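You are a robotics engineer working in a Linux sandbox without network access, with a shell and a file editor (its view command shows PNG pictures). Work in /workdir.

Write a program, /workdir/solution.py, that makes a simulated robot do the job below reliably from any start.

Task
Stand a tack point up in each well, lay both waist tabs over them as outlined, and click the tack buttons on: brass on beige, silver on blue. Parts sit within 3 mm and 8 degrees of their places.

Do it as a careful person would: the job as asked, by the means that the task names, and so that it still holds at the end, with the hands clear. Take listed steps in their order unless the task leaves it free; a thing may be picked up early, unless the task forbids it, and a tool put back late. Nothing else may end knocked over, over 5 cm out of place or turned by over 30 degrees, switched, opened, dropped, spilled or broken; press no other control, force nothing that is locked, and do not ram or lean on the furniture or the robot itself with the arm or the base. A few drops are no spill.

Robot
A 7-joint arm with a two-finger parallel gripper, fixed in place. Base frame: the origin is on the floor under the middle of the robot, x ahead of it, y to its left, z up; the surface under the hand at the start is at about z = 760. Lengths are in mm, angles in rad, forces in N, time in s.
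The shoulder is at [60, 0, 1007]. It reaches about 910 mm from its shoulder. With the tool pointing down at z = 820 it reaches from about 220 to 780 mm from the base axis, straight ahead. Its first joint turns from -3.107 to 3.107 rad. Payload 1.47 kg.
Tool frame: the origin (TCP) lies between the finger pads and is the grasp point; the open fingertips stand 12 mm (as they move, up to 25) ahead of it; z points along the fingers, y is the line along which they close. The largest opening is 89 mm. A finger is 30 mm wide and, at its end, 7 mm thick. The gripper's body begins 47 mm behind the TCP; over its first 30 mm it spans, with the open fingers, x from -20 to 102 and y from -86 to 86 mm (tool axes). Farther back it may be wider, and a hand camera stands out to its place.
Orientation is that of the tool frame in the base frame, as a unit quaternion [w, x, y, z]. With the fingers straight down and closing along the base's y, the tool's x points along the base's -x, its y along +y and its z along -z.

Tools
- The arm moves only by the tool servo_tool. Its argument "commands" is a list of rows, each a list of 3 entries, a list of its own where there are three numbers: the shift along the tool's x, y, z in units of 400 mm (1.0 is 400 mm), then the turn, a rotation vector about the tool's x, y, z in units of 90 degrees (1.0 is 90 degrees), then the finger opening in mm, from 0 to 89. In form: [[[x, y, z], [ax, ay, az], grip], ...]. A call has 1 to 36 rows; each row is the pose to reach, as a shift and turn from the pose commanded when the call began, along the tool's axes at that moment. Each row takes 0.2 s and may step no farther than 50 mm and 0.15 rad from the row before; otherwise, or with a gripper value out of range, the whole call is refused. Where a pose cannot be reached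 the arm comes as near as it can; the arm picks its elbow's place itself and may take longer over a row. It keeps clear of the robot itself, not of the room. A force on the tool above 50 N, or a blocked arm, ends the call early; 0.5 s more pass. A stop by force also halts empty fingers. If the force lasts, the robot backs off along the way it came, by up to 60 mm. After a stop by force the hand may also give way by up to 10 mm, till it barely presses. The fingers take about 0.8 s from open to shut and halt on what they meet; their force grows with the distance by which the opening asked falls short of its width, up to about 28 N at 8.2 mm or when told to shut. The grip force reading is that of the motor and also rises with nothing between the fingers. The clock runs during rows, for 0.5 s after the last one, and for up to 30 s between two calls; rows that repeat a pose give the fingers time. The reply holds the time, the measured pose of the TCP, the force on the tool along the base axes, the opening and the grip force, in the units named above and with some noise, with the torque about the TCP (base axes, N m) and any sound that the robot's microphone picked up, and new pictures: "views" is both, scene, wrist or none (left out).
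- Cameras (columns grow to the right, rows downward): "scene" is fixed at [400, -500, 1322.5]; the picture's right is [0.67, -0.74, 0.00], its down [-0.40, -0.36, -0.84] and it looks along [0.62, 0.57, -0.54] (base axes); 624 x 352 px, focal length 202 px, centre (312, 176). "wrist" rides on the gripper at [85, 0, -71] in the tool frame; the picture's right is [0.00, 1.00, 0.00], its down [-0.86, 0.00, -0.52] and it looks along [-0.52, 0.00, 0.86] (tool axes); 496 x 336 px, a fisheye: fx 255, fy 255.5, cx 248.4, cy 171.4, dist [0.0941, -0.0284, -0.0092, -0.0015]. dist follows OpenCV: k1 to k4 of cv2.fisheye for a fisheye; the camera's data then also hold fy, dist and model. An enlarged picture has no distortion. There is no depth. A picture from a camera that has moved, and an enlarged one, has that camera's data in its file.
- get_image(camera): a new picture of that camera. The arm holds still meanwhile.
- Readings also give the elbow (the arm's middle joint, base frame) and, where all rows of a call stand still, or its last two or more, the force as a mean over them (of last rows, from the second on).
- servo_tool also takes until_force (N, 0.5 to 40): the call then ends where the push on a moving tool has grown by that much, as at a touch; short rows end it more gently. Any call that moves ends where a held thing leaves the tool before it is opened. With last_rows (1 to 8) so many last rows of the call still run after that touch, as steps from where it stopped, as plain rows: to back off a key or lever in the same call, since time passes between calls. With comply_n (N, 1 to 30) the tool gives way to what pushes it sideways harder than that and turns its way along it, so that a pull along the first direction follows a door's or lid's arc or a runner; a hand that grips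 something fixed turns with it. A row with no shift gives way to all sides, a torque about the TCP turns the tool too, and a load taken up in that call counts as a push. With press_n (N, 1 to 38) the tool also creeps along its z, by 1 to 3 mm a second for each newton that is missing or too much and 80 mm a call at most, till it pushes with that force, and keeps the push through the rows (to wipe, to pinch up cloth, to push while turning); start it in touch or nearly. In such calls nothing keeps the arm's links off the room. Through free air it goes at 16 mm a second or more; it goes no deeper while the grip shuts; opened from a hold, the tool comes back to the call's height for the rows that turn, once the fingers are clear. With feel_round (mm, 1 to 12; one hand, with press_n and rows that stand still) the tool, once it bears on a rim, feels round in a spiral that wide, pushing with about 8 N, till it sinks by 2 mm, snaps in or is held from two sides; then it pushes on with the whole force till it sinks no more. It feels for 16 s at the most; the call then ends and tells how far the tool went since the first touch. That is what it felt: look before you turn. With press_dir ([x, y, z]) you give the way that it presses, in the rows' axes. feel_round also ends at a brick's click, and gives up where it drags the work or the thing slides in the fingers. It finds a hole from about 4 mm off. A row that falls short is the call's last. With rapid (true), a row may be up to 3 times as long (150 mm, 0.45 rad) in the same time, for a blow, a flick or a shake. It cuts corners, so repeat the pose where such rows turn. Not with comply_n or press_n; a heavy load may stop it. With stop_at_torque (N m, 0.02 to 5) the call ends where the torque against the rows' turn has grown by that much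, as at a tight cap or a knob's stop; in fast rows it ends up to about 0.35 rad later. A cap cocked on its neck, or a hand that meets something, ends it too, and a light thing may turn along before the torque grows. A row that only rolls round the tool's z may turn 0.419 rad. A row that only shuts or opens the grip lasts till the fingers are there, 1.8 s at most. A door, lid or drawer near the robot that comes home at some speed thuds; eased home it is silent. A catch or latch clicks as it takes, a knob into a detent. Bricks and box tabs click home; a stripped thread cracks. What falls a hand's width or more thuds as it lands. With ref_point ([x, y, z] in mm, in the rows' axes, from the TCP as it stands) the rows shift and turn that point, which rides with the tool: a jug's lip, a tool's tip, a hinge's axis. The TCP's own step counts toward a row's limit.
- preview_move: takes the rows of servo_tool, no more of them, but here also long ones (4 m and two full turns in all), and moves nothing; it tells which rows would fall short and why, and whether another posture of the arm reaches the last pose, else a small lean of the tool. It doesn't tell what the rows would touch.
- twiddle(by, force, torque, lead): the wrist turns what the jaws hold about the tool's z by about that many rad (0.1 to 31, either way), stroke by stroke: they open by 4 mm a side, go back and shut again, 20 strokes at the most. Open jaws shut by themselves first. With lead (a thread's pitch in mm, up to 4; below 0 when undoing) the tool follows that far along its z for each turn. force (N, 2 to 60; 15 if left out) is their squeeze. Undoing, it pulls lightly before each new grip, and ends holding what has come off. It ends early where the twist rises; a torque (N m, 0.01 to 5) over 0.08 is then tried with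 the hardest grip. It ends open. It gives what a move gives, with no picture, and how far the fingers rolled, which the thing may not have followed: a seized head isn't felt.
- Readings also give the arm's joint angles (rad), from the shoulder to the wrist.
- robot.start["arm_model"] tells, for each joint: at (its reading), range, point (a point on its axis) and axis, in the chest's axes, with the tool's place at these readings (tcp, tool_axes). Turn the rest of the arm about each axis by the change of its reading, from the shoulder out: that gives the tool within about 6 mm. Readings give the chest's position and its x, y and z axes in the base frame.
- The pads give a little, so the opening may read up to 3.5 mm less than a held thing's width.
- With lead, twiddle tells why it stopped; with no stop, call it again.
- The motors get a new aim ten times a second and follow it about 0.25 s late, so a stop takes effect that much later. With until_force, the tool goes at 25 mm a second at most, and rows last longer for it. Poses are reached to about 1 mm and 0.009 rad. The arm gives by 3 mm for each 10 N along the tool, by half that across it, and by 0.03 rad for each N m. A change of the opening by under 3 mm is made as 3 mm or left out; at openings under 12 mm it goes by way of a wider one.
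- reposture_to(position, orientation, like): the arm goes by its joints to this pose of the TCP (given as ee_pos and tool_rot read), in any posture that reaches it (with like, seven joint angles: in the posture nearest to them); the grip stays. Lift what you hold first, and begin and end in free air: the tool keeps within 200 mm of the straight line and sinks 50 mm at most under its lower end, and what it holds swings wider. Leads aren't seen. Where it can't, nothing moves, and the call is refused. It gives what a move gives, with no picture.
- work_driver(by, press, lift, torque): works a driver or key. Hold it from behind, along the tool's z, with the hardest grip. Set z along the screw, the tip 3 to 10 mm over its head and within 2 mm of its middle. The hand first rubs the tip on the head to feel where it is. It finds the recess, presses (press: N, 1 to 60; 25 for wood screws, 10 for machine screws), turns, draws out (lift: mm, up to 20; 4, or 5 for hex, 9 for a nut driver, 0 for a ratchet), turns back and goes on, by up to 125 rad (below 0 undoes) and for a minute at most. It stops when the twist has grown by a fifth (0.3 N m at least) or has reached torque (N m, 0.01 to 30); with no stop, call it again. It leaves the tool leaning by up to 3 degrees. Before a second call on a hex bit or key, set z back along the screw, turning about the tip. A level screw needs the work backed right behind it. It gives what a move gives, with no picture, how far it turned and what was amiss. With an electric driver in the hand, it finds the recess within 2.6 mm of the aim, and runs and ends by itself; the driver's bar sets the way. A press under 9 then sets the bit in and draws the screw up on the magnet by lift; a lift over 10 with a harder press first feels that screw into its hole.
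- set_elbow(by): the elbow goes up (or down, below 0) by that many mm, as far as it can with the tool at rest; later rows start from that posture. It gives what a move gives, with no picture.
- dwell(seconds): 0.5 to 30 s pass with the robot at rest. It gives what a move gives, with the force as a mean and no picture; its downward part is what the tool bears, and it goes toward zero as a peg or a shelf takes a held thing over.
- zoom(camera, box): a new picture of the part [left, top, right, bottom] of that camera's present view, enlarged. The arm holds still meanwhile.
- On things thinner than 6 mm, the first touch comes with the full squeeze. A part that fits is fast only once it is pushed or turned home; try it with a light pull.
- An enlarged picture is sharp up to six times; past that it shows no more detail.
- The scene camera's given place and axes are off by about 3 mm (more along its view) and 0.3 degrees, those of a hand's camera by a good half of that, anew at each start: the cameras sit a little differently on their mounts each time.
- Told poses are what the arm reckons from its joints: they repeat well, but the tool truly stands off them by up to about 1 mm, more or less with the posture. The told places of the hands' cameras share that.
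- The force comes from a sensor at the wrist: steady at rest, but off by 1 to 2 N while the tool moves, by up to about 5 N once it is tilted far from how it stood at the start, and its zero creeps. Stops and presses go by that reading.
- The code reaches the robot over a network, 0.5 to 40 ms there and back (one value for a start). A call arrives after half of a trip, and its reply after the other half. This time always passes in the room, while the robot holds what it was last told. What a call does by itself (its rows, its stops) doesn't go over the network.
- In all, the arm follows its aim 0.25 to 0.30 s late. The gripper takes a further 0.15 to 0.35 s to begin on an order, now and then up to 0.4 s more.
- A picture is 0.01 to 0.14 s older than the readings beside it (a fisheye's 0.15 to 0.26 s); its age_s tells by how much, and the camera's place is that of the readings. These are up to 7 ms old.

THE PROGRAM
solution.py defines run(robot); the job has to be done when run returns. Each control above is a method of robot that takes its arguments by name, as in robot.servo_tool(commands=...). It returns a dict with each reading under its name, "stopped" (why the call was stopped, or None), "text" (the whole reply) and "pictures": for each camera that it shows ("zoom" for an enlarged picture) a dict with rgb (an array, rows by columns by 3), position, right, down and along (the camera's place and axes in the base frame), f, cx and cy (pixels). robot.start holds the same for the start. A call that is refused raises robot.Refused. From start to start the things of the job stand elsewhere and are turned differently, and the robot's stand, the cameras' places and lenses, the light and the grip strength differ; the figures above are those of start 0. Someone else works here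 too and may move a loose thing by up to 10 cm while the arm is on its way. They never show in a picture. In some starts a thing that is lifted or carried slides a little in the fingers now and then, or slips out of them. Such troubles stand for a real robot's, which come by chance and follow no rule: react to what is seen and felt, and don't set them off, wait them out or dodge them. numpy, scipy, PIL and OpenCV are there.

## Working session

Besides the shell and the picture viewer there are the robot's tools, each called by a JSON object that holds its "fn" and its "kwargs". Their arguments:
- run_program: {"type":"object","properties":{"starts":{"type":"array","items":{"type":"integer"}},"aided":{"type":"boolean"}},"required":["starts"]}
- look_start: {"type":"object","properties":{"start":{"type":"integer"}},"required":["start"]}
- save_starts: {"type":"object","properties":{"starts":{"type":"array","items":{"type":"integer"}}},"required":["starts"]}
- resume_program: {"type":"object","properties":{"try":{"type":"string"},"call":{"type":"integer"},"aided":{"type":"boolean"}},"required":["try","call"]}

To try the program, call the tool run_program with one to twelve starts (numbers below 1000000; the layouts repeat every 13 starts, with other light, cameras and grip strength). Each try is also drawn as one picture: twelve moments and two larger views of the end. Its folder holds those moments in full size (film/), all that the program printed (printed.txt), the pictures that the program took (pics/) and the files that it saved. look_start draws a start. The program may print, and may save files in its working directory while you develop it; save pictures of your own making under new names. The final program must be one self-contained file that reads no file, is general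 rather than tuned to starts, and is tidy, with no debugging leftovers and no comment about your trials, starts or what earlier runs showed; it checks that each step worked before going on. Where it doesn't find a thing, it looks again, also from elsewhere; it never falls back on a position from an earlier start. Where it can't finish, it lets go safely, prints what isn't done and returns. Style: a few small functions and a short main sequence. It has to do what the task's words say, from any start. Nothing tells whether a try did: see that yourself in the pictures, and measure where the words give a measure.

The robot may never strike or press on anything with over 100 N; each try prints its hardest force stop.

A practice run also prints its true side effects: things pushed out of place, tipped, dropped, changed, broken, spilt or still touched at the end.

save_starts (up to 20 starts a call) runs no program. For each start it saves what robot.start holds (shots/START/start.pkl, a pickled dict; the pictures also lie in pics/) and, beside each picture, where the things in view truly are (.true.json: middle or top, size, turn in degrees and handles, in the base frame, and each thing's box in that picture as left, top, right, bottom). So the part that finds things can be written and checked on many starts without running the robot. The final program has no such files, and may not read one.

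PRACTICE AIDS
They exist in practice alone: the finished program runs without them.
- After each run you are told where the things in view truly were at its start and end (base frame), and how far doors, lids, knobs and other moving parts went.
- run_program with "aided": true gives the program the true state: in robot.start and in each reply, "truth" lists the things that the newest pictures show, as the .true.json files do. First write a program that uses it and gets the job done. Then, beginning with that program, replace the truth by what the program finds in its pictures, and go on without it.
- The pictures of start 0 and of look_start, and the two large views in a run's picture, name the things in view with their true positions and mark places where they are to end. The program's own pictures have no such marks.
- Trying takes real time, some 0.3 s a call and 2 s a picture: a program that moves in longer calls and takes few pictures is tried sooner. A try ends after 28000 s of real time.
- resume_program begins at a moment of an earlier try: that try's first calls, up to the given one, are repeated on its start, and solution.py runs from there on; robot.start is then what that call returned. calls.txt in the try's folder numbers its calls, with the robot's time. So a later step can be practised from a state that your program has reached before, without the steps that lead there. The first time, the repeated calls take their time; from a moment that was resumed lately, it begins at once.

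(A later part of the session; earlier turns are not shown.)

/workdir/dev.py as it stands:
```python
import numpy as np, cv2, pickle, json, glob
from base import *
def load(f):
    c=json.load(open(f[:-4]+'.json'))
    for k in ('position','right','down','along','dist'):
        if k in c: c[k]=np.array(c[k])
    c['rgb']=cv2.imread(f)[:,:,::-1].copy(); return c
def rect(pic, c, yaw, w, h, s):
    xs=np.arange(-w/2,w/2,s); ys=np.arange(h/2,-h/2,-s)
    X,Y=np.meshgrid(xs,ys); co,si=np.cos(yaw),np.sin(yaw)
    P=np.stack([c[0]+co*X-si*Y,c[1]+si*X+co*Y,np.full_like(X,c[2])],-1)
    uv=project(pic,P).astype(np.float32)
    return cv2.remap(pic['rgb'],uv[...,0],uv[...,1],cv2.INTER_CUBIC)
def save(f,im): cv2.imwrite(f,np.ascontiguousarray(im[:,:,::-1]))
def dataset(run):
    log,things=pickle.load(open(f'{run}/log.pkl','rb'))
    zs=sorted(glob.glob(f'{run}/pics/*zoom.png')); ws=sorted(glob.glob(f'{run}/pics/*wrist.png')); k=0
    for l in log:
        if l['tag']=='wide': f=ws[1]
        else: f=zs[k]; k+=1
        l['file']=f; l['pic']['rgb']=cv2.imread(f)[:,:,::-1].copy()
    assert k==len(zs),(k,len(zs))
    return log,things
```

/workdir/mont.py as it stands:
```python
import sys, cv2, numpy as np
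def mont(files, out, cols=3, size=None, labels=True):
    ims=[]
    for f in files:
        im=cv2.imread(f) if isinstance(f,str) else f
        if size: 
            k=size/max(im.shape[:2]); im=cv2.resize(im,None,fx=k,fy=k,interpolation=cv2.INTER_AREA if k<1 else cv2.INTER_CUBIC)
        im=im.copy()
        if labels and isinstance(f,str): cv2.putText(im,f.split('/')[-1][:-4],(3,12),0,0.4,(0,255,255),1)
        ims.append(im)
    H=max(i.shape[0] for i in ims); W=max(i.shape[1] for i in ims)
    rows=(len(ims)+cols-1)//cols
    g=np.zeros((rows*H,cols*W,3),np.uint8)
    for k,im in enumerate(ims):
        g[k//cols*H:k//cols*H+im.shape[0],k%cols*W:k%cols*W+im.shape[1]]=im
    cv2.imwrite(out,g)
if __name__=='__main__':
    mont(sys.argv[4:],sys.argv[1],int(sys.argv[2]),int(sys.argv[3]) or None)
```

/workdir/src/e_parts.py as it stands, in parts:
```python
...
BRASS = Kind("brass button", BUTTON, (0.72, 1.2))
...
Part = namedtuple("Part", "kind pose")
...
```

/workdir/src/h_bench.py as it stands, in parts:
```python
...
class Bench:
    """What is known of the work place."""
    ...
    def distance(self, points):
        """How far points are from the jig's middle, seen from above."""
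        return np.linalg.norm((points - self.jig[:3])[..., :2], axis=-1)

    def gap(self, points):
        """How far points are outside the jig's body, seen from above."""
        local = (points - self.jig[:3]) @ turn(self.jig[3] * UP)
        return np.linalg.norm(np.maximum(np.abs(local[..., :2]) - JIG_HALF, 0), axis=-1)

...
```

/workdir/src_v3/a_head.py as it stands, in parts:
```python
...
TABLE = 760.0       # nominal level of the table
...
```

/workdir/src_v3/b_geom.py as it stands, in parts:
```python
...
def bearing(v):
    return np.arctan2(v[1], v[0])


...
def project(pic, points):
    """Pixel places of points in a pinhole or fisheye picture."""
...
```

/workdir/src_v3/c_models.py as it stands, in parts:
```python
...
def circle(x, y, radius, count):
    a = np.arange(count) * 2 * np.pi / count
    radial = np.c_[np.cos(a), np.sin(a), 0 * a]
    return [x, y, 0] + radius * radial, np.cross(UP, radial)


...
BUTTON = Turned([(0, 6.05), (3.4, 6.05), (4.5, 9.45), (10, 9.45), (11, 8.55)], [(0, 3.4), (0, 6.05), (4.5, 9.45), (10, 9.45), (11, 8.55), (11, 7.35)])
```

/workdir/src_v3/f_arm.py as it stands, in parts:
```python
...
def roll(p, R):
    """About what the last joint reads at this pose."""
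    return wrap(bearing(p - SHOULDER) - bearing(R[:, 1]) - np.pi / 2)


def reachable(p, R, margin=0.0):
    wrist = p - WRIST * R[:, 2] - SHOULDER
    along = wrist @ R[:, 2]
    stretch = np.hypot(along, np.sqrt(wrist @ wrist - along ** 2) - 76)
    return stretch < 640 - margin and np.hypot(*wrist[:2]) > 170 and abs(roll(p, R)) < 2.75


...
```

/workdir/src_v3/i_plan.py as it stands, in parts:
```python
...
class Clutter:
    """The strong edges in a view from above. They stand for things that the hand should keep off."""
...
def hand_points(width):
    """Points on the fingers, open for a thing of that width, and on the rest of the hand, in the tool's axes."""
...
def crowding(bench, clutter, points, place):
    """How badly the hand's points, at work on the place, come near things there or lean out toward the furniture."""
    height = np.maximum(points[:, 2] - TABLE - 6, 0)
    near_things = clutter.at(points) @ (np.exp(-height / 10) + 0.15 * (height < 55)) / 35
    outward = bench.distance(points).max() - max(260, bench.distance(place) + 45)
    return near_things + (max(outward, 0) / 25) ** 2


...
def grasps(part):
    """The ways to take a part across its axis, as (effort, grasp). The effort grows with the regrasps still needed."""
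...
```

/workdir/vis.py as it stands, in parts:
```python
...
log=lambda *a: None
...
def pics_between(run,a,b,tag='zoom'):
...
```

```bash
cd /workdir && cat src/f_arm.py src/g_jig.py src/h_bench.py; cat vis.py picsat.py xcommon.py show.sh summ.sh build.sh
```

```text
# ---------------------------------------------------------------- the arm and its camera

SHOULDER = np.array([60.0, 0.0, 1007.0])
WRIST = 247.0         # how far the wrist's joint is behind the TCP
STRAIGHT_DOWN = 0.54  # the pitch at which the camera looks straight down


def attitude(yaw, pitch=0.0):
    """Tool axes with the camera looking toward yaw. At pitch 0 the fingers point straight down."""
    c, s = np.cos(yaw), np.sin(yaw)
    return np.array([[-c, -s, 0], [-s, c, 0], [0, 0, -1.0]]) @ turn([0, pitch, 0])


def swing_level(R):
    """The lowest level from or to which the hand travels in this attitude."""
    return FREE if R[2, 2] > -0.98 else CARRY


def roll(p, R):
    """About what the last joint reads at this pose."""
    return wrap(bearing(p - SHOULDER) - bearing(R[:, 1]) - np.pi / 2)


def reachable(p, R, margin=0.0):
    wrist = p - WRIST * R[:, 2] - SHOULDER
    along = wrist @ R[:, 2]
    stretch = np.hypot(along, np.sqrt(wrist @ wrist - along ** 2) - 76)
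    return stretch < 640 - margin and np.hypot(*wrist[:2]) > 170 and abs(roll(p, R)) < 2.75


def fingertips(opening):
    """How far the fingertips stand ahead of the TCP."""
    return np.sqrt(55 ** 2 - (opening / 2 - 9) ** 2) - 30


class Arm:
    def __init__(self, robot):
        self.robot, self.grip, self.clicks, self.pops = robot, 89.0, 0, 0
        self.note(robot.start)
        pic = robot.start["pictures"]["wrist"]
        self.lens = {key: pic[key] for key in ("f", "fy", "cx", "cy", "dist")}
        self.camera_axes = self.R.T @ np.c_[pic["right"], pic["down"], pic["along"]]
        self.mount = self.told_mount = np.r_[(pic["position"] - self.p) @ self.R @ self.camera_axes, 0, 0, 0]

    def note(self, reply, aim=None):
        """Takes in a reply; aim is the pose that was commanded, kept as long as the tool is really there."""
        self.reply = reply
        heard = " ".join(line for line in reply["text"].splitlines() if line.startswith("heard"))
        self.clicks += "snap" in heard or "click" in heard
        self.pops += "pop" in heard
        self.p = np.array(reply["ee_pos"], float)
        self.R = Rotation.from_quat(np.roll(reply["tool_rot"], -1)).as_matrix()
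        self.arrived = aim is not None and not reply["stopped"] and np.linalg.norm(aim[0] - self.p) < 3 and np.abs(aim[1] - self.R).max() < 0.025
        self.aim = aim if self.arrived else (self.p, self.R)
        return self.arrived

    def move(self, p=None, R=None, grip=None, step=40.0, hold=2, **options):
        """Goes straight to a pose and tells whether it got there."""
        here, axes = self.aim
        p, R = here if p is None else p, axes if R is None else R
        self.grip = self.grip if grip is None else float(grip)
        shift, swing = (p - here) @ axes, Rotation.from_matrix(axes.T @ R).as_rotvec()
        count = int(np.clip(np.ceil(max(np.linalg.norm(shift) / step, np.linalg.norm(swing) / 0.12)), 1, 36 - hold))
        shares = np.minimum(np.arange(1, count + hold + 1) / count, 1)
        rows = [[list(s * shift / 400), list(s * swing / (np.pi / 2)), self.grip] for s in shares]
        return self.note(self.robot.servo_tool(commands=rows, **options), (p, R))

    def rise(self, level, step=40.0):
        """Goes straight up to the level, if it is lower."""
        if self.p[2] < level - 1:
            self.move(np.r_[self.aim[0][:2], level], step=step)

    def travel(self, p, R):
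        """Goes through free air to a pose, ending with the elbow up. Where there is no such way,
        it tries from higher up, and then in any posture."""
        usual = dict(like=[bearing(p - WRIST * R[:, 2] - SHOULDER), 0.4, 0.0, 1.7, 0.0, 1.2, roll(p, R)])
        quaternion = np.roll(Rotation.from_matrix(R).as_quat(), 1)
        for level, posture in ((max(swing_level(R), swing_level(self.R)), usual), (FREE + 100, usual), (FREE, {})):
            self.rise(level)
            try:
                stopped = self.robot.reposture_to(position=list(p), orientation=list(quaternion), **posture)["stopped"]
            except self.robot.Refused:
                continue
            return self.note(self.robot.dwell(seconds=1.0), None if stopped else (p, R))
        return False

    def face(self, point, distance, pitch=STRAIGHT_DOWN, swing=0.0, tip=0.0):
        """Aims the camera at the point from that distance. It looks toward the base, or is swung from there
        about the vertical, or tipped to one side; the pitch gives way where the arm wouldn't reach."""
        inward = bearing(SHOULDER - point)
        self.rise(CARRY + 70)
        for change in sorted(np.arange(-0.5, 0.85, 0.1), key=abs):
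            R = turn(tip * heading(inward)) @ attitude(inward + swing, pitch + change)
            p, sight = point - R @ self.camera_axes @ (self.mount[:3] + distance * UP), R @ self.camera_axes[:, 2]
            p = p + sight * max(swing_level(R) - p[2], 0) / sight[2]
            if pitch + change > -0.01 and reachable(p, R) and self.travel(p, R):
                return True
        return False

    def look(self, points, margin):
        """An enlarged picture of one or more points and a margin round them."""
        camera = mounted(dict(self.lens, tcp=self.p, told=self.R @ self.camera_axes), self.mount)
        points = np.atleast_2d(points)
        uv = project(camera, points)
        u, v = (uv.min(0) + uv.max(0)) / 2
        size = max(np.ptp(uv, axis=0).max() / 2 + margin * camera["f"] / np.linalg.norm(points.mean(0) - camera["position"]), 42)
        u, v = np.clip(u, size, 496 - size), np.clip(v, min(size, 168), max(336 - size, 168))
        box = np.clip([u - size, v - size, u + size, v + size], 0, [496, 336, 496, 336])
        return self.picture(self.robot.zoom(camera="wrist", box=[int(b) for b in box]), "zoom")

    def glance(self):
        """The camera's whole view."""
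        return self.picture(self.robot.get_image(camera="wrist"), "wrist")

    def picture(self, reply, name):
        pic = reply["pictures"][name]
        told = np.c_[pic["right"], pic["down"], pic["along"]]
        self.seen = mounted(dict(pic, tcp=pic["position"] - told @ self.told_mount[:3], told=told), self.mount)
        return self.seen


def mounted(pic, mount):
    """The picture's camera data for a camera that sits on the hand as mount says (place, turn)."""
    A = pic["told"] @ turn(mount[3:])
    return dict(pic, position=pic["tcp"] + A @ mount[:3], right=A[:, 0], down=A[:, 1], along=A[:, 2])

# ---------------------------------------------------------------- the jig

class Unfinished(Exception):
    """The job can't be carried on."""


def match_flat(model, pic, centre, yaws, span, step):
    """The best match (score, pose) of a level model."""
    return search(model, [pic], centre, [(yaw, 0, 0) for yaw in yaws], span, step)[0]


def spot_jig(arm):
    """Looks round from high up for the jig's outlines."""
    arm.rise(HIGH)
    start = bearing(arm.p)
    for swing in (0.3, 0.0, -0.3, 0.6, -0.6, 0.9, -0.9, 1.3, -1.3):
        point = 540 * heading(start + swing) + (TABLE + JIG_HEIGHT) * UP
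        if arm.face(point, 480):
            score, pose = match_flat(JIG, arm.glance(), point, np.arange(0, 2 * np.pi, 0.05), 300, 1.6)
            if score > 0.78:
                return pose
    raise Unfinished("the jig was not found")


def fit_jig(pic, pose):
    """The jig's pose near the given one, in an uncalibrated picture."""
    _, pose = match_flat(JIG, pic, pose[:3], pose[3] + np.linspace(-0.05, 0.05, 9), 10, 0.6)
    return refine(JIG, pose, [pic], (2, 1.5, 1, 0.6, 0.6))


def calibrate(arm):
    """Finds the jig, and the camera's true place on the hand from views of it and a touch."""
    for _ in range(3):
        pose = spot_jig(arm)
        pics = [arm.look(JIG.at(pose), 20) for swing, pitch, distance in ((0, 0.5, 330), (2.1, 0, 220), (0, 0, 200), (-2.1, 0, 220))
                if arm.face(pose[:3], distance, pitch, swing)]
        fits = [fit_jig(pic, pose) for pic in pics]
        if len(fits) < 3 or min(quality for quality, _ in fits) < 0.5:
            continue
        edges = [nearest_edges(JIG, fit, pic, 0.6) for (_, fit), pic in zip(fits, pics)]

        def errors(x, top=None):
            seen = [misfit(JIG, np.r_[x[6:], 0, 0], mounted(pic, x[:6]), e) for pic, e in zip(pics, edges)]
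            return np.concatenate(seen + [(x[:6] - arm.told_mount) / np.repeat([4, 0.01], 3), [0 if top is None else 10 * (x[8] - top)]])

        result = least_squares(errors, np.r_[arm.mount, fits[0][1][:4]], x_scale="jac")
        top = touch(arm, result.x[6:9]) if result.fun.std() < 0.3 else None
        if top is not None:
            result = least_squares(errors, result.x, x_scale="jac", args=(top,))
            log('cal', result.x[:3] - arm.told_mount[:3], np.degrees(result.x[3:6]), result.x[6:], result.fun.std(), top)
            arm.mount = result.x[:6]
            return np.r_[result.x[6:], 0, 0]
    raise Unfinished("the views of the jig do not agree")


def touch(arm, point):
    """The level at which the shut fingers feel a surface near the point, or None."""
    p = point + fingertips(0) * UP
    arm.move(grip=0)
    arm.travel(p + 50 * UP, attitude(bearing(SHOULDER - p)))
    arm.move(p + 6 * UP, until_force=3)
    level = None if arm.move(p - 5 * UP, step=0.7, until_force=2) else arm.p[2] - fingertips(0)
    arm.move(p + 50 * UP, grip=89)
    return level if level is not None and abs(level - point[2]) < 3 else None

# ---------------------------------------------------------------- finding things on the table

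class Bench:
    """What is known of the work place."""

    def __init__(self, arm):
        self.arm, self.jig = arm, None
        self.sightings, self.surveys = [], 0  # where loose parts may lie
        self.refuted, self.misses = [], []    # places that held no part; places and attitudes of failed grasps
        self.hold = None                      # on the thing in the fingers
        self.between_pads = 0.0               # the tool's y at which the camera sees a held tack
        self.clicked = {}                     # for each well whose button is on, how many pops had been heard by then

    def at(self, x, y, z=0.0):
        """A point given in the jig's axes."""
        return self.jig[:3] + turn(self.jig[3] * UP) @ [x, y, z]

    def distance(self, points):
        """How far points are from the jig's middle, seen from above."""
        return np.linalg.norm((points - self.jig[:3])[..., :2], axis=-1)

    def gap(self, points):
        """How far points are outside the jig's body, seen from above."""
        local = (points - self.jig[:3]) @ turn(self.jig[3] * UP)
        return np.linalg.norm(np.maximum(np.abs(local[..., :2]) - JIG_HALF, 0), axis=-1)

    def wells(self):
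        return [self.at(x, y) for x, y in product(WELLS, ROWS.values())]

    def level(self, points):
        """How high the table, the jig and the tacks in it stand at these points."""
        at_tack = np.linalg.norm((points[:, None] - self.wells())[..., :2], axis=2).min(1) < 5
        return self.jig[2] - JIG_HEIGHT * (self.gap(points) > 0) + (TACK.height - WELL_DEPTH) * at_tack

    def missed_at(self, place):
        """The attitudes of the grasps that failed there."""
        return [R for spot, R in self.misses if any_within([spot], place, 10)]


def jig_stayed(bench):
    """Tells whether the present view clearly shows the jig in its place. A sharp fit renews that place."""
    known = bench.jig
    pic = bench.arm.look(JIG.at(known), 12)
    score, pose = match_flat(JIG, pic, known[:3], known[3] + np.linspace(-0.04, 0.04, 7), 9, 0.6)
    quality, pose = refine(JIG, pose, [pic], (1, 0.6, 0.6), free=[0, 1, 3])
    log("jig", round(score, 2), round(quality, 2), pose[:2] - known[:2], np.degrees(pose[3] - known[3]).round(2))
    log("jigpic", keep(known))
    stayed = score > 0.5 and any_within([known[:3]], pose[:3], 4) and abs(pose[3] - known[3]) < 0.04
    bench.jig = pose if stayed and quality > 0.62 else known
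    return stayed


def jig_moved(bench):
    """Finds the jig anew from above and tells whether it has been moved."""
    arm, known = bench.arm, bench.jig
    arm.face(known[:3], 400, pitch=0.3)
    score, pose = match_flat(JIG, arm.look(known[:3], 220), known[:3], known[3] + np.arange(-1, 1, 0.04), 130, 1.3)
    log("jig anew", score, pose)
    pose = np.r_[(pose if score > 0.55 else spot_jig(arm))[:4], 0, 0]
    pic = arm.look(JIG.at(pose), 20)
    _, pose = match_flat(JIG, pic, np.r_[pose[:2], known[2]], pose[3] + np.linspace(-0.05, 0.05, 9), 10, 0.6)
    _, bench.jig = refine(JIG, pose, [pic], (1, 0.6, 0.6), free=[0, 1, 3])
    return np.linalg.norm(JIG.at(bench.jig) - JIG.at(known), axis=1).max() > 2


def survey(bench):
    """Scans the table round the jig for parts, each time from a little elsewhere."""
    arm, change = bench.arm, bench.surveys % 3
    axes = turn(bearing(bench.jig[:3] - SHOULDER) * UP)
    middle, size = np.r_[bench.jig[:2], TABLE + 7] + 25 * change * heading(2.4 * bench.surveys), 62 + 12 * change
    corners = np.array(list(product((-size, size), (-size, size), [0]))) @ axes.T
    bench.sightings, bench.surveys = [], bench.surveys + 1
    arm.move(grip=89)
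    arm.face(middle, 480)
    for i, j in ((-1, 0), (-1, -1), (1, -1), (1, 0), (1, 1), (-1, 1)):
        centre = middle + axes @ [120 * i, 240 * j, 0]
        if arm.face(centre, 480, pitch=0.4):
            for tile in centre + corners:
                bench.sightings += sightings(arm.look(tile + corners, 18), tile, size + 4, axes)
    log("survey", len(bench.sightings))


def views(bench, point, half):
    """Pictures of the point from up to three sides, the last from above. The hand keeps to the jig's side."""
    arm = bench.arm
    side = np.copysign(1, np.cross(point - SHOULDER, point - bench.jig[:3])[2])
    slant = 0.5 if np.linalg.norm((point - SHOULDER)[:2]) > 580 else -0.5
    arm.move(grip=89)
    return [arm.look(point, half) for pitch, tip in ((slant, 0), (0, -0.55 * side), (0, 0))
            if arm.face(point, 290 if bench.distance(point) < 130 else 350, STRAIGHT_DOWN + pitch, tip=tip)]


def settled(bench, part):
    """The part on the exact level of the table or the button board, if it lies about there."""
    levels = bench.jig[2] - JIG_HEIGHT + np.array([0, BOARD_HEIGHT])
    change = min(levels - foot_of(part.kind.model, part.pose), key=abs)
    return part._replace(pose=part.pose + [0, 0, change, 0, 0]) if abs(change) <= 3 and bench.gap(part.pose[:3]) > 0 else part


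def examine(bench, point):
    """The part that lies at the point or else near it, or None. What is set at other wells doesn't count."""
    pics = views(bench, point, 45)
    part = identify(pics, point) if len(pics) > 1 else None
    for x, y in product(WELLS, ROWS.values()):
        if part and not any_within([point], bench.at(x, y), 0.01):
            radius = 12 if (x, y) in bench.clicked else 4 * (tilt_of(part.pose) < 0.3)
            part = None if any_within([part.pose[:3]], bench.at(x, y), radius) else part
    return part and settled(bench, part)


def find_part(bench, kind):
    """Examines the most promising places till one holds a part of this kind; surveys again where they don't."""
    for attempt in range(5):
        if attempt or not bench.sightings:
            survey(bench)
        if attempt == 3:
            bench.refuted = []
        for _ in range(4 + 4 * attempt):
            barred = bench.refuted + (bench.wells() if attempt < 2 else [])
            hopes = [s for s in bench.sightings if s[1] is kind and not any_within(barred, s[2], 9)]
            if not hopes:
                break
            _, _, place = max(hopes, key=lambda s: s[0] - 0.04 * len(bench.missed_at(s[2])))
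            log("try", kind.name, max(s[0] for s in hopes), place[:2])
            part = examine(bench, place)
            bench.sightings = [s for s in bench.sightings if not any_within([place], s[2], 10)]
            if part is None:
                bench.refuted.append(place)
            elif part.kind is kind:
                return part
            else:
                bench.sightings.append((1.0, part.kind, part.pose[:3]))
    raise Unfinished(f"no loose {kind.name} was found")


def tab_shows(pic, name, point):
    """Whether the picture has this tab's colour round the point."""
    return np.linalg.norm(colour_at(pic, point, 10) - TAB_COLOURS[name]) < 0.3


def find_tab(bench, name):
    """The pose of the tab of this colour."""
    arm = bench.arm
    arm.move(grip=89)
    for shift in (0, 150, -150, 60, -60):
        centre = bench.jig[:3] + shift * heading(bearing(bench.jig[:3]) + np.pi / 2)
        if arm.face(centre, 480, pitch=0.4):
            pic = arm.glance()
            found = peaks(TAB, pic, centre, [(yaw, 0, 0) for yaw in np.arange(0, 2 * np.pi, 0.05)], 330, 1.4, 0.45)
            found = [f for f in found if tab_shows(pic, name, f[1][:3])]
            log("tabs", name, *[(f[0], f[1][:2], colour_at(pic, f[1][:3], 10)) for f in found])
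            for _, guess in sorted(found, key=lambda f: -f[0])[:3]:
                pose = examine_tab(bench, guess)
                if pose is not None:
                    return pose
    raise Unfinished(f"the {name} tab was not found")


def examine_tab(bench, guess):
    """The exact pose of a tab that lies about as guessed, level or leaning, or None."""
    pics = views(bench, guess[:3], 100)
    if len(pics) < 2:
        return None
    attitudes = [(guess[3] + yaw, *(turn(guess[3] * UP) @ [across, along, 0])[:2])
                 for yaw, across, along in product(np.linspace(-0.05, 0.05, 5), np.linspace(-0.55, 0.55, 9), np.linspace(-0.25, 0.25, 9))]
    found = search(TAB, pics, np.r_[guess[:2], TABLE + 20], attitudes, 12, 1.0, np.linspace(-17, 17, 18))
    score, pose = best_of(TAB, pics, [refine(TAB, pose, pics, (1.5, 1, 0.6, 0.6))[1] for _, pose in found[:4]])
    log("tab", round(score, 2), pose[:3], np.degrees(pose[3:]), truth(pose[:3]))
    return pose if score > 0.62 else None
import glob as _g
log=lambda *a: None
truth=lambda *a: ""
for _f in sorted(_g.glob('/workdir/src/[a-y]_*.py')): exec(compile(open(_f).read(),_f,'exec'))
import pickle, json, glob, time, sys
from dev import dataset, load, save, rect
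from mont import mont
np.set_printoptions(suppress=True,precision=2,linewidth=170)
def overlay(model,pose,pic,half=16,size=240,col=(0,255,0)):
    P=pose[:3]; u,v=project(pic,P); k=half*pic['f']/((P-pic['position'])@pic['along']); s=k/(size/2)
    im=cv2.warpAffine(pic['rgb'],np.array([[s,0,u-k],[0,s,v-k]]),(size,size),flags=cv2.INTER_CUBIC|cv2.WARP_INVERSE_MAP)[:,:,::-1].copy()
    if model is not None:
        p,t,seen=model(pose,pic['position'])
        for q in (project(pic,p[seen])-[u-k,v-k])/s:
            x,y=int(round(q[0])),int(round(q[1]))
            if 0<=x<size and 0<=y<size: im[y,x]=col
    return im
keep=lambda *a: ''
def kept(run):
    out={}
    with open(glob.glob(f'/workdir/runs/{run}*/kept.pkl')[0] if '_' not in run else f'/workdir/runs/{run}/kept.pkl','rb') as f:
        while True:
            try: k=pickle.load(f)
            except EOFError: return out
            k['pic']['rgb']=cv2.imdecode(k['pic']['rgb'],1); out[k['n']]=k
import re
_mounts={}
def pics_between(run,a,b,tag='zoom'):
    if run not in _mounts:
        with open(f'/workdir/runs/{run}/kept.pkl','rb') as f: pic=pickle.load(f)['pic']
        A=np.c_[pic['right'],pic['down'],pic['along']]
        m=np.r_[(pic['position']-pic['tcp'])@A,Rotation.from_matrix(pic['told'].T@A).as_rotvec()]
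        l=[l for l in open(f'/workdir/runs/{run}/log.txt') if ' cal [' in l][-1]
        _mounts[run]=m,m[:3]-np.array(l.split('[')[1].split(']')[0].split(),float)
    m,told_mount=_mounts[run]; out=[]
    for n in range(a,b+1):
        for f in glob.glob(f'/workdir/runs/{run}/pics/{n:03d}_{tag}.png'):
            p=load(f); told=np.c_[p['right'],p['down'],p['along']]
            out.append(mounted(dict(p,tcp=p['position']-told@told_mount,told=told),m))
    return out
# picsat.py run x y z [max] -> v/a.png : the run's zoom pictures centred near that point
from vis import *
run=sys.argv[1]; P=np.array(list(map(float,sys.argv[2:5]))); n=int(sys.argv[5]) if len(sys.argv)>5 else 6; skip=int(sys.argv[6]) if len(sys.argv)>6 else 0
ims=[]
for f in sorted(glob.glob(f'runs/{run}/pics/*_zoom.json'),key=lambda f:int(f.split('/')[-1].split('_')[0])):
    c={k:np.array(v) for k,v in json.load(open(f)).items()}
    d=P-c['position']
    if np.linalg.norm(np.cross(d,c['along']))<12:
        if skip: skip-=1; continue
        im=cv2.resize(cv2.imread(f[:-4]+'png'),(400,400)); cv2.putText(im,f.split('/')[-1][:4],(4,16),0,.5,(0,255,0)); ims.append(im)
        if len(ims)==n: break
while len(ims)%3: ims.append(ims[0]*0)
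cv2.imwrite('v/a.png',np.vstack([np.hstack(ims[i:i+3]) for i in range(0,len(ims),3)]))

import pickle, time
np.set_printoptions(suppress=True, precision=2, linewidth=250)
DEV = dict(truth=[], calls=0, t=0, file=None, t0=time.time())
def spy(robot):
    DEV['file'] = open('log.txt', 'w'); DEV['model'] = robot.start.get('arm_model') or MODEL; DEV['q'] = robot.start.get('joint angles')
    for name in ('servo_tool', 'reposture_to', 'zoom', 'get_image', 'dwell'):
        def wrapf(f, name):
            def g(**kw):
                try:
                    r = f(**kw)
                except robot.Refused as e:
                    log('  REFUSED', name, str(e)[9:40], np.array(DEV['q'] or []), DEV['arm'].p.round(), np.round(kw.get('position', [])), np.array(kw.get('orientation', [])).round(3).tolist(), np.round(kw.get('like', [0])[-1], 2)); raise
                DEV['calls'] += 1
                if r.get('joint angles'):
                    if name == 'reposture_to' and 'like' not in kw: log('  ANYPOSTURE', np.array(r['joint angles']))
                    if name == 'reposture_to' and DEV['q']: path_check(DEV['q'], r['joint angles'])
                    DEV['q'] = r['joint angles']
                if r.get('truth'): DEV['truth'] = r['truth']
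                DEV['t'] = r.get('t', DEV['t'])
                if r.get('stopped') and not (kw.get('until_force', 99) < 6.5 and len(kw['commands']) > 8): log('  stopped', name, str(r['stopped'])[:110], r.get('force'))
                for l in r['text'].splitlines():
                    if l.startswith('heard'): log('  ', l)
                return r
            return g
        setattr(robot, name, wrapf(getattr(robot, name), name))
def log(*a):
    def f(x):
        if isinstance(x, (float, np.floating)): return '%.2f' % x
        if isinstance(x, tuple): return '(' + ' '.join(f(y) for y in x) + ')'
        return str(x)
    if DEV['file']: print('%4d %4.0f' % (DEV['calls'], DEV['t']), *[f(x) for x in a], file=DEV['file'], flush=True)
def truth(P, R=np.eye(3)):
    T = [t for t in DEV['truth'] if 'tack' in t['name'] or 'tab' in t['name']]
    if not T: return ''
    t = min(T, key=lambda t: np.linalg.norm(np.array(t['centre']) - P)); d = np.array(t['centre']) - P
    return 'T:%s %s tilt %s%s' % (t['name'].split()[0], ((d + 0.0) @ R).round(1), t['tilt'], ' yaw %s' % t['yaw'] if 'tab' in t['name'] else '') if np.linalg.norm(d) < 25 else 'T:none'
def keep(*data):
    import os
    DEV['kept'] = n = DEV.get('kept', 0) + 1
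    pic = dict(DEV['arm'].seen); pic['rgb'] = cv2.imencode('.jpg', pic['rgb'], [cv2.IMWRITE_JPEG_QUALITY, 95, cv2.IMWRITE_JPEG_SAMPLING_FACTOR, cv2.IMWRITE_JPEG_SAMPLING_FACTOR_444])[1]
    with open('kept.pkl', 'ab') as f: pickle.dump(dict(n=n, call=DEV['calls'], pic=pic, data=data, p=DEV['arm'].p, R=DEV['arm'].R, truth=DEV['truth']), f)
    return '#%d' % n
def fk_points(q, pts):
    M = DEV['model']; T = np.eye(4)
    for a, c, ax, v in zip(M['at'], M['point'], M['axis'], q):
        Rj = turn(unit(np.array(ax, float)) * (v - a)); J = np.eye(4); J[:3, :3] = Rj; J[:3, 3] = c - Rj @ c; T = T @ J
    P = np.array(M['tcp']) + pts @ np.array(M['tool_axes'])
    return P @ T[:3, :3].T + T[:3, 3] + [0, 0, 1007]
def path_check(q0, q1):
    pts = np.vstack([hand_points(8)[::3], [[0, 0, 25], [120, 0, -71]]])
    z = [fk_points(np.array(q0) * (1 - s) + np.array(q1) * s, pts)[:, 2].min() for s in np.linspace(0, 1, 15)]
    if min(z) < 815: log('  LOWPATH', round(min(z)), round(z[0]), round(z[-1]), np.array(q0), np.array(q1))
MODEL = {'at': [0.58154, -0.10786, -0.01693, 2.06996, -0.00262, 1.17984, -2.5775], 'point': [[60.0, 0.0, 0.0], [60.0, 0.0, 0.0], [33.6, -17.3, 291.3], [77.7, 10.6, 296.9], [370.1, 195.9, 238.0], [370.1, 195.9, 238.0], [434.3, 236.6, 141.0]], 'axis': [[0.0, 0.0, 1.0], [-0.5493, 0.8356, 0.0], [-0.09, -0.0591, 0.9942], [-0.5351, 0.8448, 0.0018], [0.7806, 0.4953, -0.3813], [-0.536, 0.8442, -0.0006], [0.0002, -0.0006, -1.0]], 'tcp': [434.3, 236.5, -8.8], 'tool_axes': [[-1.0, -0.0016, -0.0002], [-0.0016, 1.0, -0.0006], [0.0002, -0.0006, -1.0]]}
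#!/bin/sh
# show.sh run from to
awk -v a=$2 -v b=$3 '$1>=a && $1<=b' runs/$1/log.txt | grep -v "jigpic\|tab guess\|  lag\|colours" | sed 's/stopped in row [0-9]*: the force on the tool changed.*/TOUCH/; s/; the commanded pose is now the measured one//; s/  */ /g; s/\[ /[/g' | cut -c1-150
#!/bin/sh
# summ.sh run : unusual events only
for d in runs/$1*; do echo "== $d  $(tail -1 $d/log.txt)"; grep -E "INJECTED|REFUSED|ANYPOSTURE|LOWPATH|heard: (pop|thud|crack)|put back|anew|picked False|left the tool|set down|survey" $d/log.txt | sed 's/  */ /g; s/\[ /[/g' | awk '{k=$3; if(k=="heard:")k=$4; if(k=="stopped")k="slip"; s[k]=s[k]" "$1} END{for(k in s) print "  ",k":",s[k]}'; done
#!/bin/sh
# build.sh dev [exp.py] -> solution.py with logging (exp.py replaces run);  build.sh -> final, log lines stripped
cd /workdir
if [ "$1" = dev ]; then shift; cat src/*.py xcommon.py "$@" > solution.py
else cat src/*.py | grep -v -E '^\s*(log\(|spy\(robot\))' > solution.py; fi
python3 -m py_compile solution.py && wc -l solution.py
```

```bash
cd /workdir && ./show.sh 035_start69 525 590; python3 picsat.py 035_start69 477 434 765 9; ls runs/035_start69 runs/035_start69/film | head -40
```

```text
 525 810 heard: snap
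 525 810 press 22 [-0.3, -1.3, 20.3] [0.56 1.53 -0.52] 1 None
 528 816 ===== brass button 3
 531 819 jig 0.84 0.61 [0.08 -0.2 ] -0.02
 532 819 upright 11 -inf 0.07 [4.4 -4.3 0. ] #67
 532 819 try brass button 0.81 [476.51 433.76]
 544 836 identify 0.46 0.76 brass button [476.78 433.16 766.06] 0.91 [0.98 1.31] 
 545 836 grasp 1.28 0.16 w 18.90 pitch 0.00 rel 0.00 left 0.00 roll -2.32 [-11. 0. 23.15]
 551 856 near 0.84 [0.06 -0.01 0. ] 
 553 860 lower [0.86 0.75 2.89] TOUCH
 555 864 picked False 30.30
 567 880 identify 0.42 0.76 brass button [477.07 433.24 765.24] 0.31 [0.98 1.32] 
 568 880 grasp 1.77 0.16 w 18.90 pitch 0.00 rel 0.00 left 0.00 roll -1.48 [11. -0. 23.15]
 574 901 near 0.86 [0.08 0.06 0. ] 
 576 906 lower [0.48 0.02 1.15] TOUCH
 578 908 shut 18.00 [0.3, 0.5, 1.0]
 580 912 picked True 18.00
 583 917 jig 0.84 0.59 [0.34 -0.07] -0.02
 584 917 upright 8 -inf 0.74 [0.1 -0.86 0. ] #69
 585 917 upright 11 -inf 0.77 [-0.02 -0.55 0. ] #70
 585 917 in hand [11.16 -0.34 25.53] [10.76 0.03 25.53] [11.16 0.03 25.02]
 587 923 lower [0.52 1.05 1.8 ] TOUCH
runs/035_start69:
calls.txt
film
film.png
kept.pkl
log.txt
pics
printed.txt
solution.py

runs/035_start69/film:
00_0s.png
01_38s.png
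02_88s.png
03_131s.png
04_182s.png
05_286s.png
06_406s.png
07_622s.png
08_729s.png
09_853s.png
10_1049s.png
11_1203s.png
```

View /workdir/v/a.png

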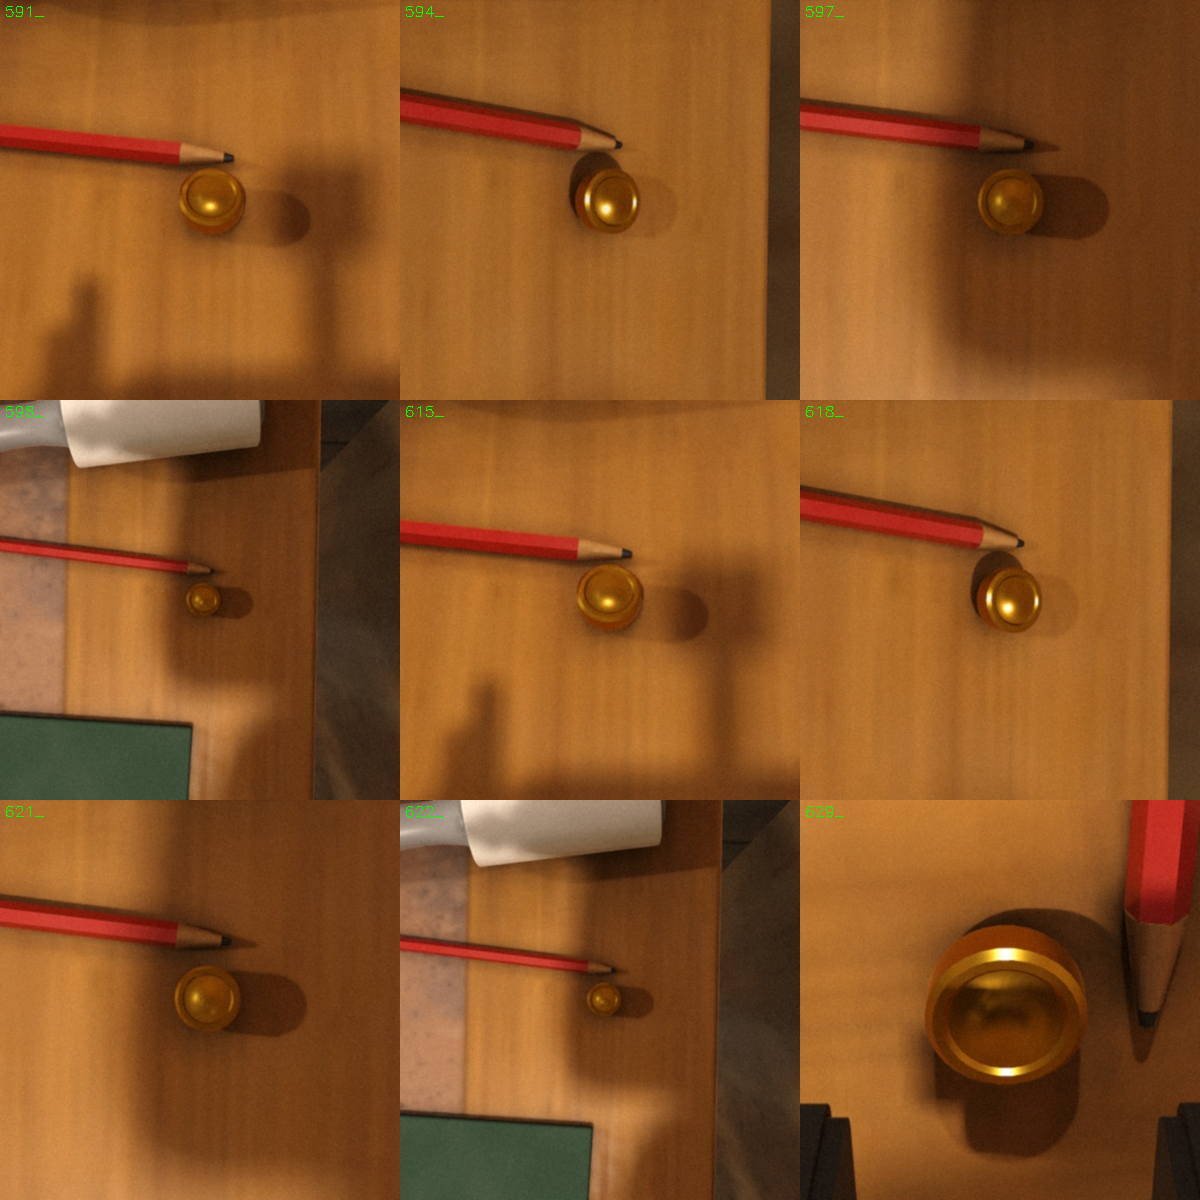

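```bash
cd /workdir && cat > t_pen.py <<'E'
from vis import *
run='035_start69'
pics=pics_between(run,591,640)
print(len(pics))
place=np.array([476.78,433.16,765.5])
ims=[]
for n in (598,622):
    pic=pics_between(run,n,n)[0]
    c=Clutter(pic,place,110)
    uv=project(pic,c.points).astype(np.float32)
    rgb=cv2.remap(pic['rgb'],uv,None,cv2.INTER_LINEAR)[:,:,::-1]
    e=(c.edges*255).astype(np.uint8)
    ims.append(np.hstack([cv2.resize(rgb[50:-50,50:-50],(480,480))[::-1],cv2.resize(np.dstack([e]*3)[50:-50,50:-50],(480,480),interpolation=0)[::-1]]))
cv2.imwrite('v/a.png',np.vstack(ims))
a=cv2.imread(f'runs/{run}/film/00_0s.png');b=cv2.imread(f'runs/{run}/film/11_1203s.png');print(a.shape)
cv2.imwrite('v/b.png',np.vstack([a,b]))
E
python3 t_pen.py; cat runs/035_start69/printed.txt | head
```

```text
13
(400, 640, 3)
```

View /workdir/v/a.png

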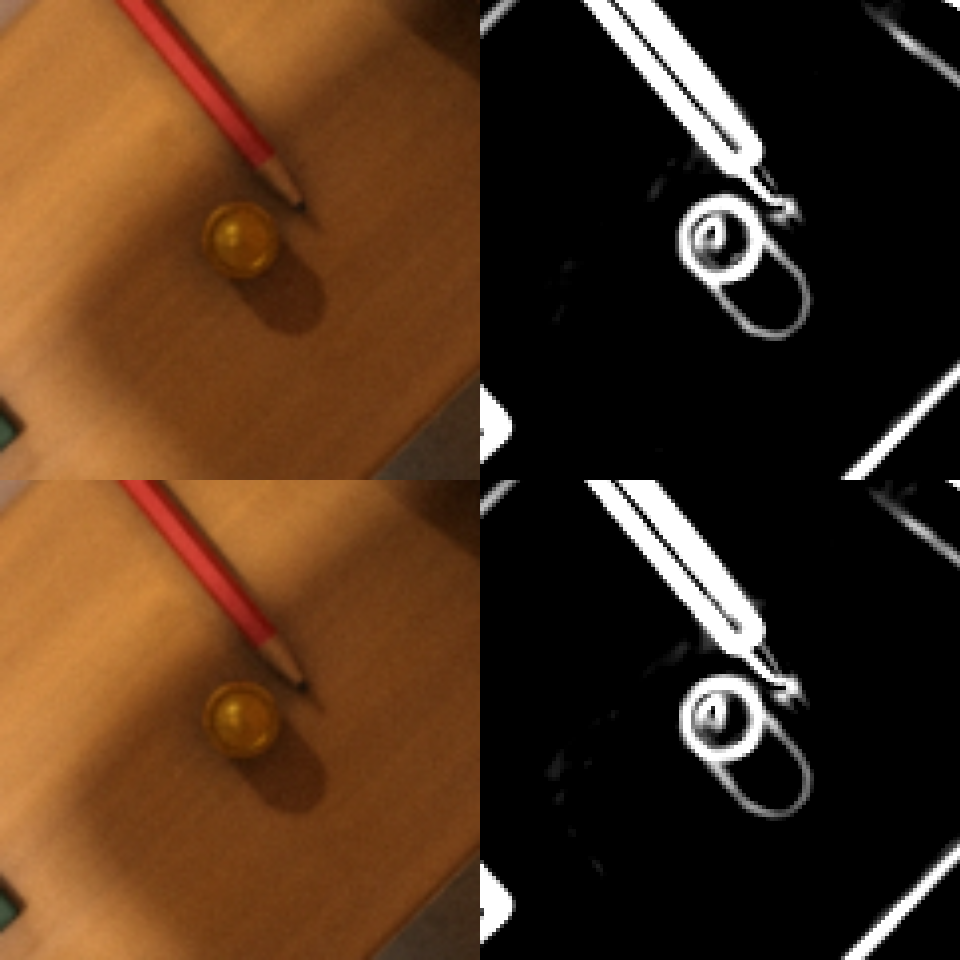

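View /workdir/v/b.png

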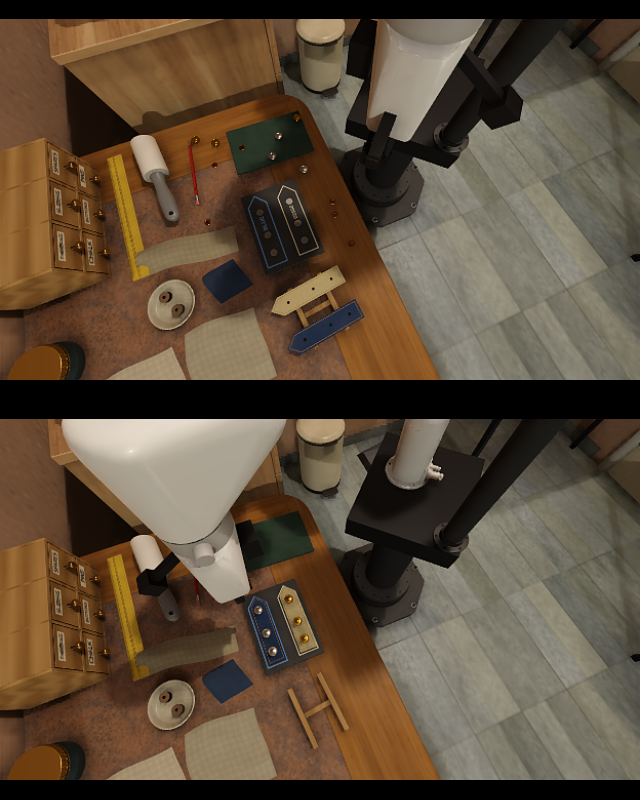

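```bash
cd /workdir && grep -n "cal \[" runs/035_start69/log.txt; cat > t_pen.py <<'E'
from vis import *
run='035_start69'
l=[l for l in open(f'runs/{run}/log.txt') if ' cal [' in l][-1]
jig=np.r_[np.array(l.split('[')[3].split(']')[0].split(),float),0,0]
b=Bench(None); b.jig=jig
place=np.array([476.78,433.16,765.5])
pic=pics_between(run,598,598)[0]
c=Clutter(pic,place,110)
c.edges[np.linalg.norm(c.points - place, axis=2) < BUTTON.radius + 3.5] = 0
c.edges[(b.gap(c.points) == 0) & (b.gap(place) > 0)] = 3
part=Part(BRASS,np.r_[place,0,0])
opts=[(e,g) for e,g in grasps(part) if reachable(g.p,g.R,4)]
rows=[]
for e,g in opts:
    pts=g.p+hand_points(g.width)@g.R.T
    cr=crowding(b,c,pts,place); out=b.distance(pts).max() - max(260, b.distance(place) + 45)
    rows.append((e+cr+0.05*abs(roll(g.p,g.R)),e,cr,out,roll(g.p,g.R),np.degrees(bearing(g.R[:,1])),((place-g.p)@g.R)[0],g))
rows.sort(key=lambda r:r[0])
for r in rows[:25]: print(np.array(r[:7]))
print(b.distance(place))
uv=project(pic,c.points).astype(np.float32)
rgb=cv2.remap(pic['rgb'],uv,None,cv2.INTER_LINEAR)[:,:,::-1]
ims=[]
for r in rows[:6]:
    im=cv2.resize(rgb[60:-60,60:-60],None,fx=4,fy=4).copy(); g=r[-1]
    for q in (g.p+hand_points(g.width)@g.R.T):
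        if q[2]<TABLE+10: cv2.circle(im,tuple(int(v) for v in (q-place)[:2]*4+202),1,(0,255,0))
    ims.append(im[::-1])
cv2.imwrite('v/a.png',np.vstack([np.hstack(ims[:3]),np.hstack(ims[3:])]))
E
python3 t_pen.py
```

```text
2:  27   47 cal [-0.55 -0.68 -0.79] [-0.13 -0.07  0.12] [190.67 545.26 772.96   5.5 ] 0.12 772.94
[  1.28   0.16   1.     6.64  -2.32  90.   -11.  ]
[  1.29   0.16   1.    13.99  -2.5  100.   -11.  ]
[  1.4    0.16   1.13   2.54  -2.15  80.   -11.  ]
[  1.6    0.16   1.33  -2.85  -1.97  70.   -11.  ]
[  1.7    0.16   1.4   23.21  -2.68 110.   -11.  ]
[ 1.71  0.16  1.47 28.26 -1.48 40.   11.  ]
[ 1.71  0.    1.64 19.62 -1.46 40.    0.  ]
[ 1.75  0.    1.66  8.05 -1.99 70.    0.  ]
[ 1.79  0.    1.71 15.8  -1.64 50.    0.  ]
[ 1.81  0.    1.7  13.1  -2.16 80.    0.  ]
[ 1.87  0.    1.78 11.84 -1.81 60.    0.  ]
[ 1.89  0.    1.77 16.64 -2.34 90.    0.  ]
[  1.92   0.16   1.67   1.16  -1.8   60.   -11.  ]
[ 1.96  0.16  1.71 26.02 -1.66 50.   11.  ]
[ 1.98  0.16  1.71 18.96 -2.   70.   11.  ]
[ 2.03  0.16  1.77 22.53 -1.83 60.   11.  ]
[  2.21   0.16   1.97  11.12  -1.45  40.   -11.  ]
[  2.22   0.16   1.98   5.63  -1.62  50.   -11.  ]
[ 2.24  0.    2.18 28.24 -1.29 30.    0.  ]
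[  2.3    0.     2.18  22.21  -2.51 100.     0.  ]
[  2.31   0.16   2.08  20.81  -1.27  30.   -11.  ]
[ 2.46  0.16  2.18 23.68 -2.18 80.   11.  ]
[  2.58   1.79   0.66   5.18  -2.5  100.   -10.42]
[ 2.59  1.79  0.73  8.12 -1.65 50.   11.3 ]
[  2.6    0.16   2.38  28.78  -1.1   20.   -11.  ]
307.28706790231183
```

View /workdir/v/a.png

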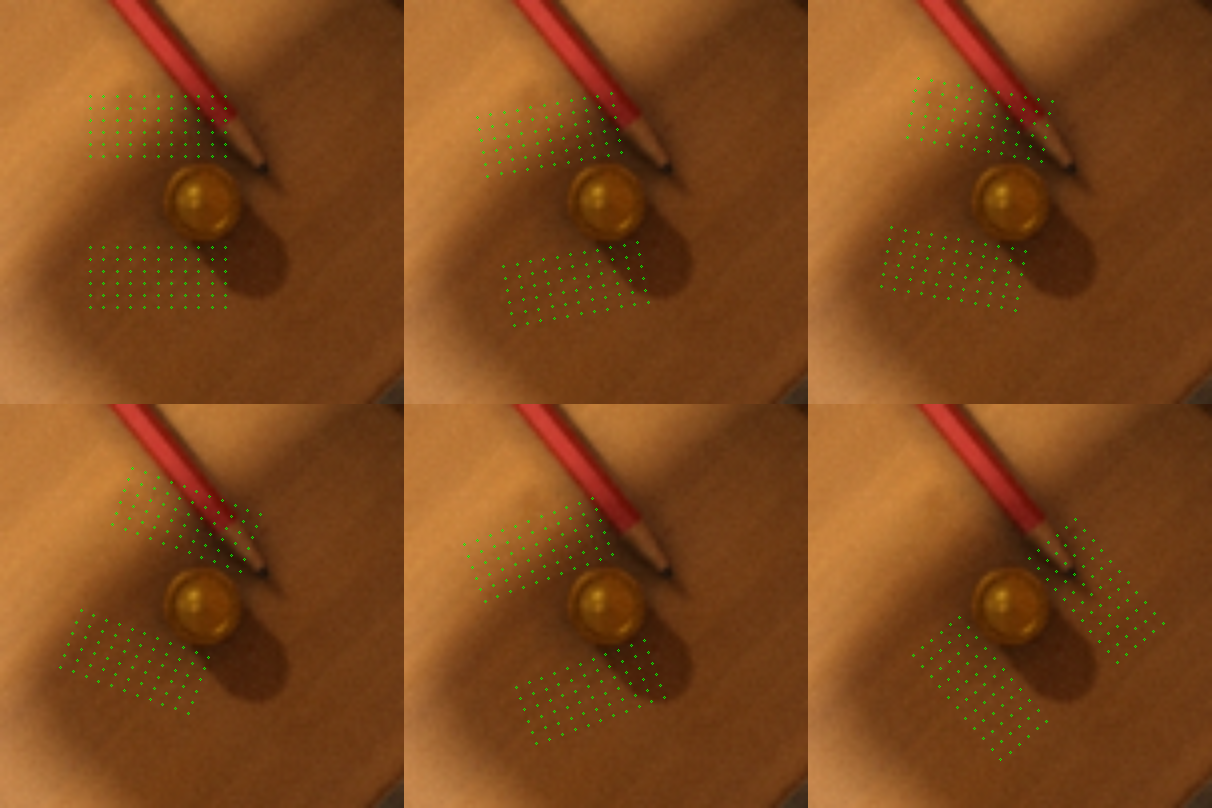

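```bash
cd /workdir && nproc; free -g | head -2; ls runs | tr '\n' ' '; python3 - <<'E'
import pickle
s=pickle.load(open('/workdir/shots/0/start.pkl','rb'))
print(s['arm_model']['range'])
E
head -5 runs/035_start69/calls.txt | cut -c1-200; cat runs/035_start69/pics/598_zoom.json
```

```text
2
               total        used        free      shared  buff/cache   available
Mem:               3           0           3           0           0           3
002_start1 003_start0 004_start0 005_start0 005_start3 006_start13 006_start14 006_start15 006_start16 006_start17 006_start18 006_start19 006_start20 006_start21 006_start22 006_start23 006_start24 007_start0 008_start0 009_start0 010_start0 011_start26 011_start27 011_start28 011_start29 011_start30 011_start32 011_start35 011_start37 011_start38 012_start0 013_start0 014_start28 014_start29 014_start37 014_start38 015_start29 016_start29 017_start28 017_start29 017_start37 017_start38 018_start38 019_start27 019_start28 019_start29 019_start31 019_start32 019_start33 019_start35 019_start37 019_start38 020_start41 020_start45 020_start47 020_start50 021_start47 022_start50 023_start40 023_start43 023_start44 023_start46 023_start48 023_start49 024_start52 024_start53 024_start56 024_start62 025_start53 026_start53 027_start52 028_start62 029_start56 030_start56 031_start56 032_start56 033_start56 034_start64 034_start65 034_start68 034_start73 035_start66 035_start67 035_start69 035_start70 035_start71 035_start72 [[-3.05433, 3.05433], [-2.02458, 2.05949], [-3.05433, 3.05433], [-0.05236, 3.15905], [-3.05433, 3.05433], [-1.65806, 3.10669], [-3.05433, 3.05433]]
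1 1.6 s servo_tool
2 4.0 s reposture_to
3 5.5 s dwell
4 5.5 s get_image
5 9.4 s reposture_to
{"position": [475.4, 433.4, 1116.3], "right": [0.7216, -0.6923, 0.0026], "down": [-0.6923, -0.7216, 0.0025], "along": [0.0002, -0.0036, -1.0], "f": 752.3, "cx": 249.1, "cy": 250.7, "age_s": 0.196}
```

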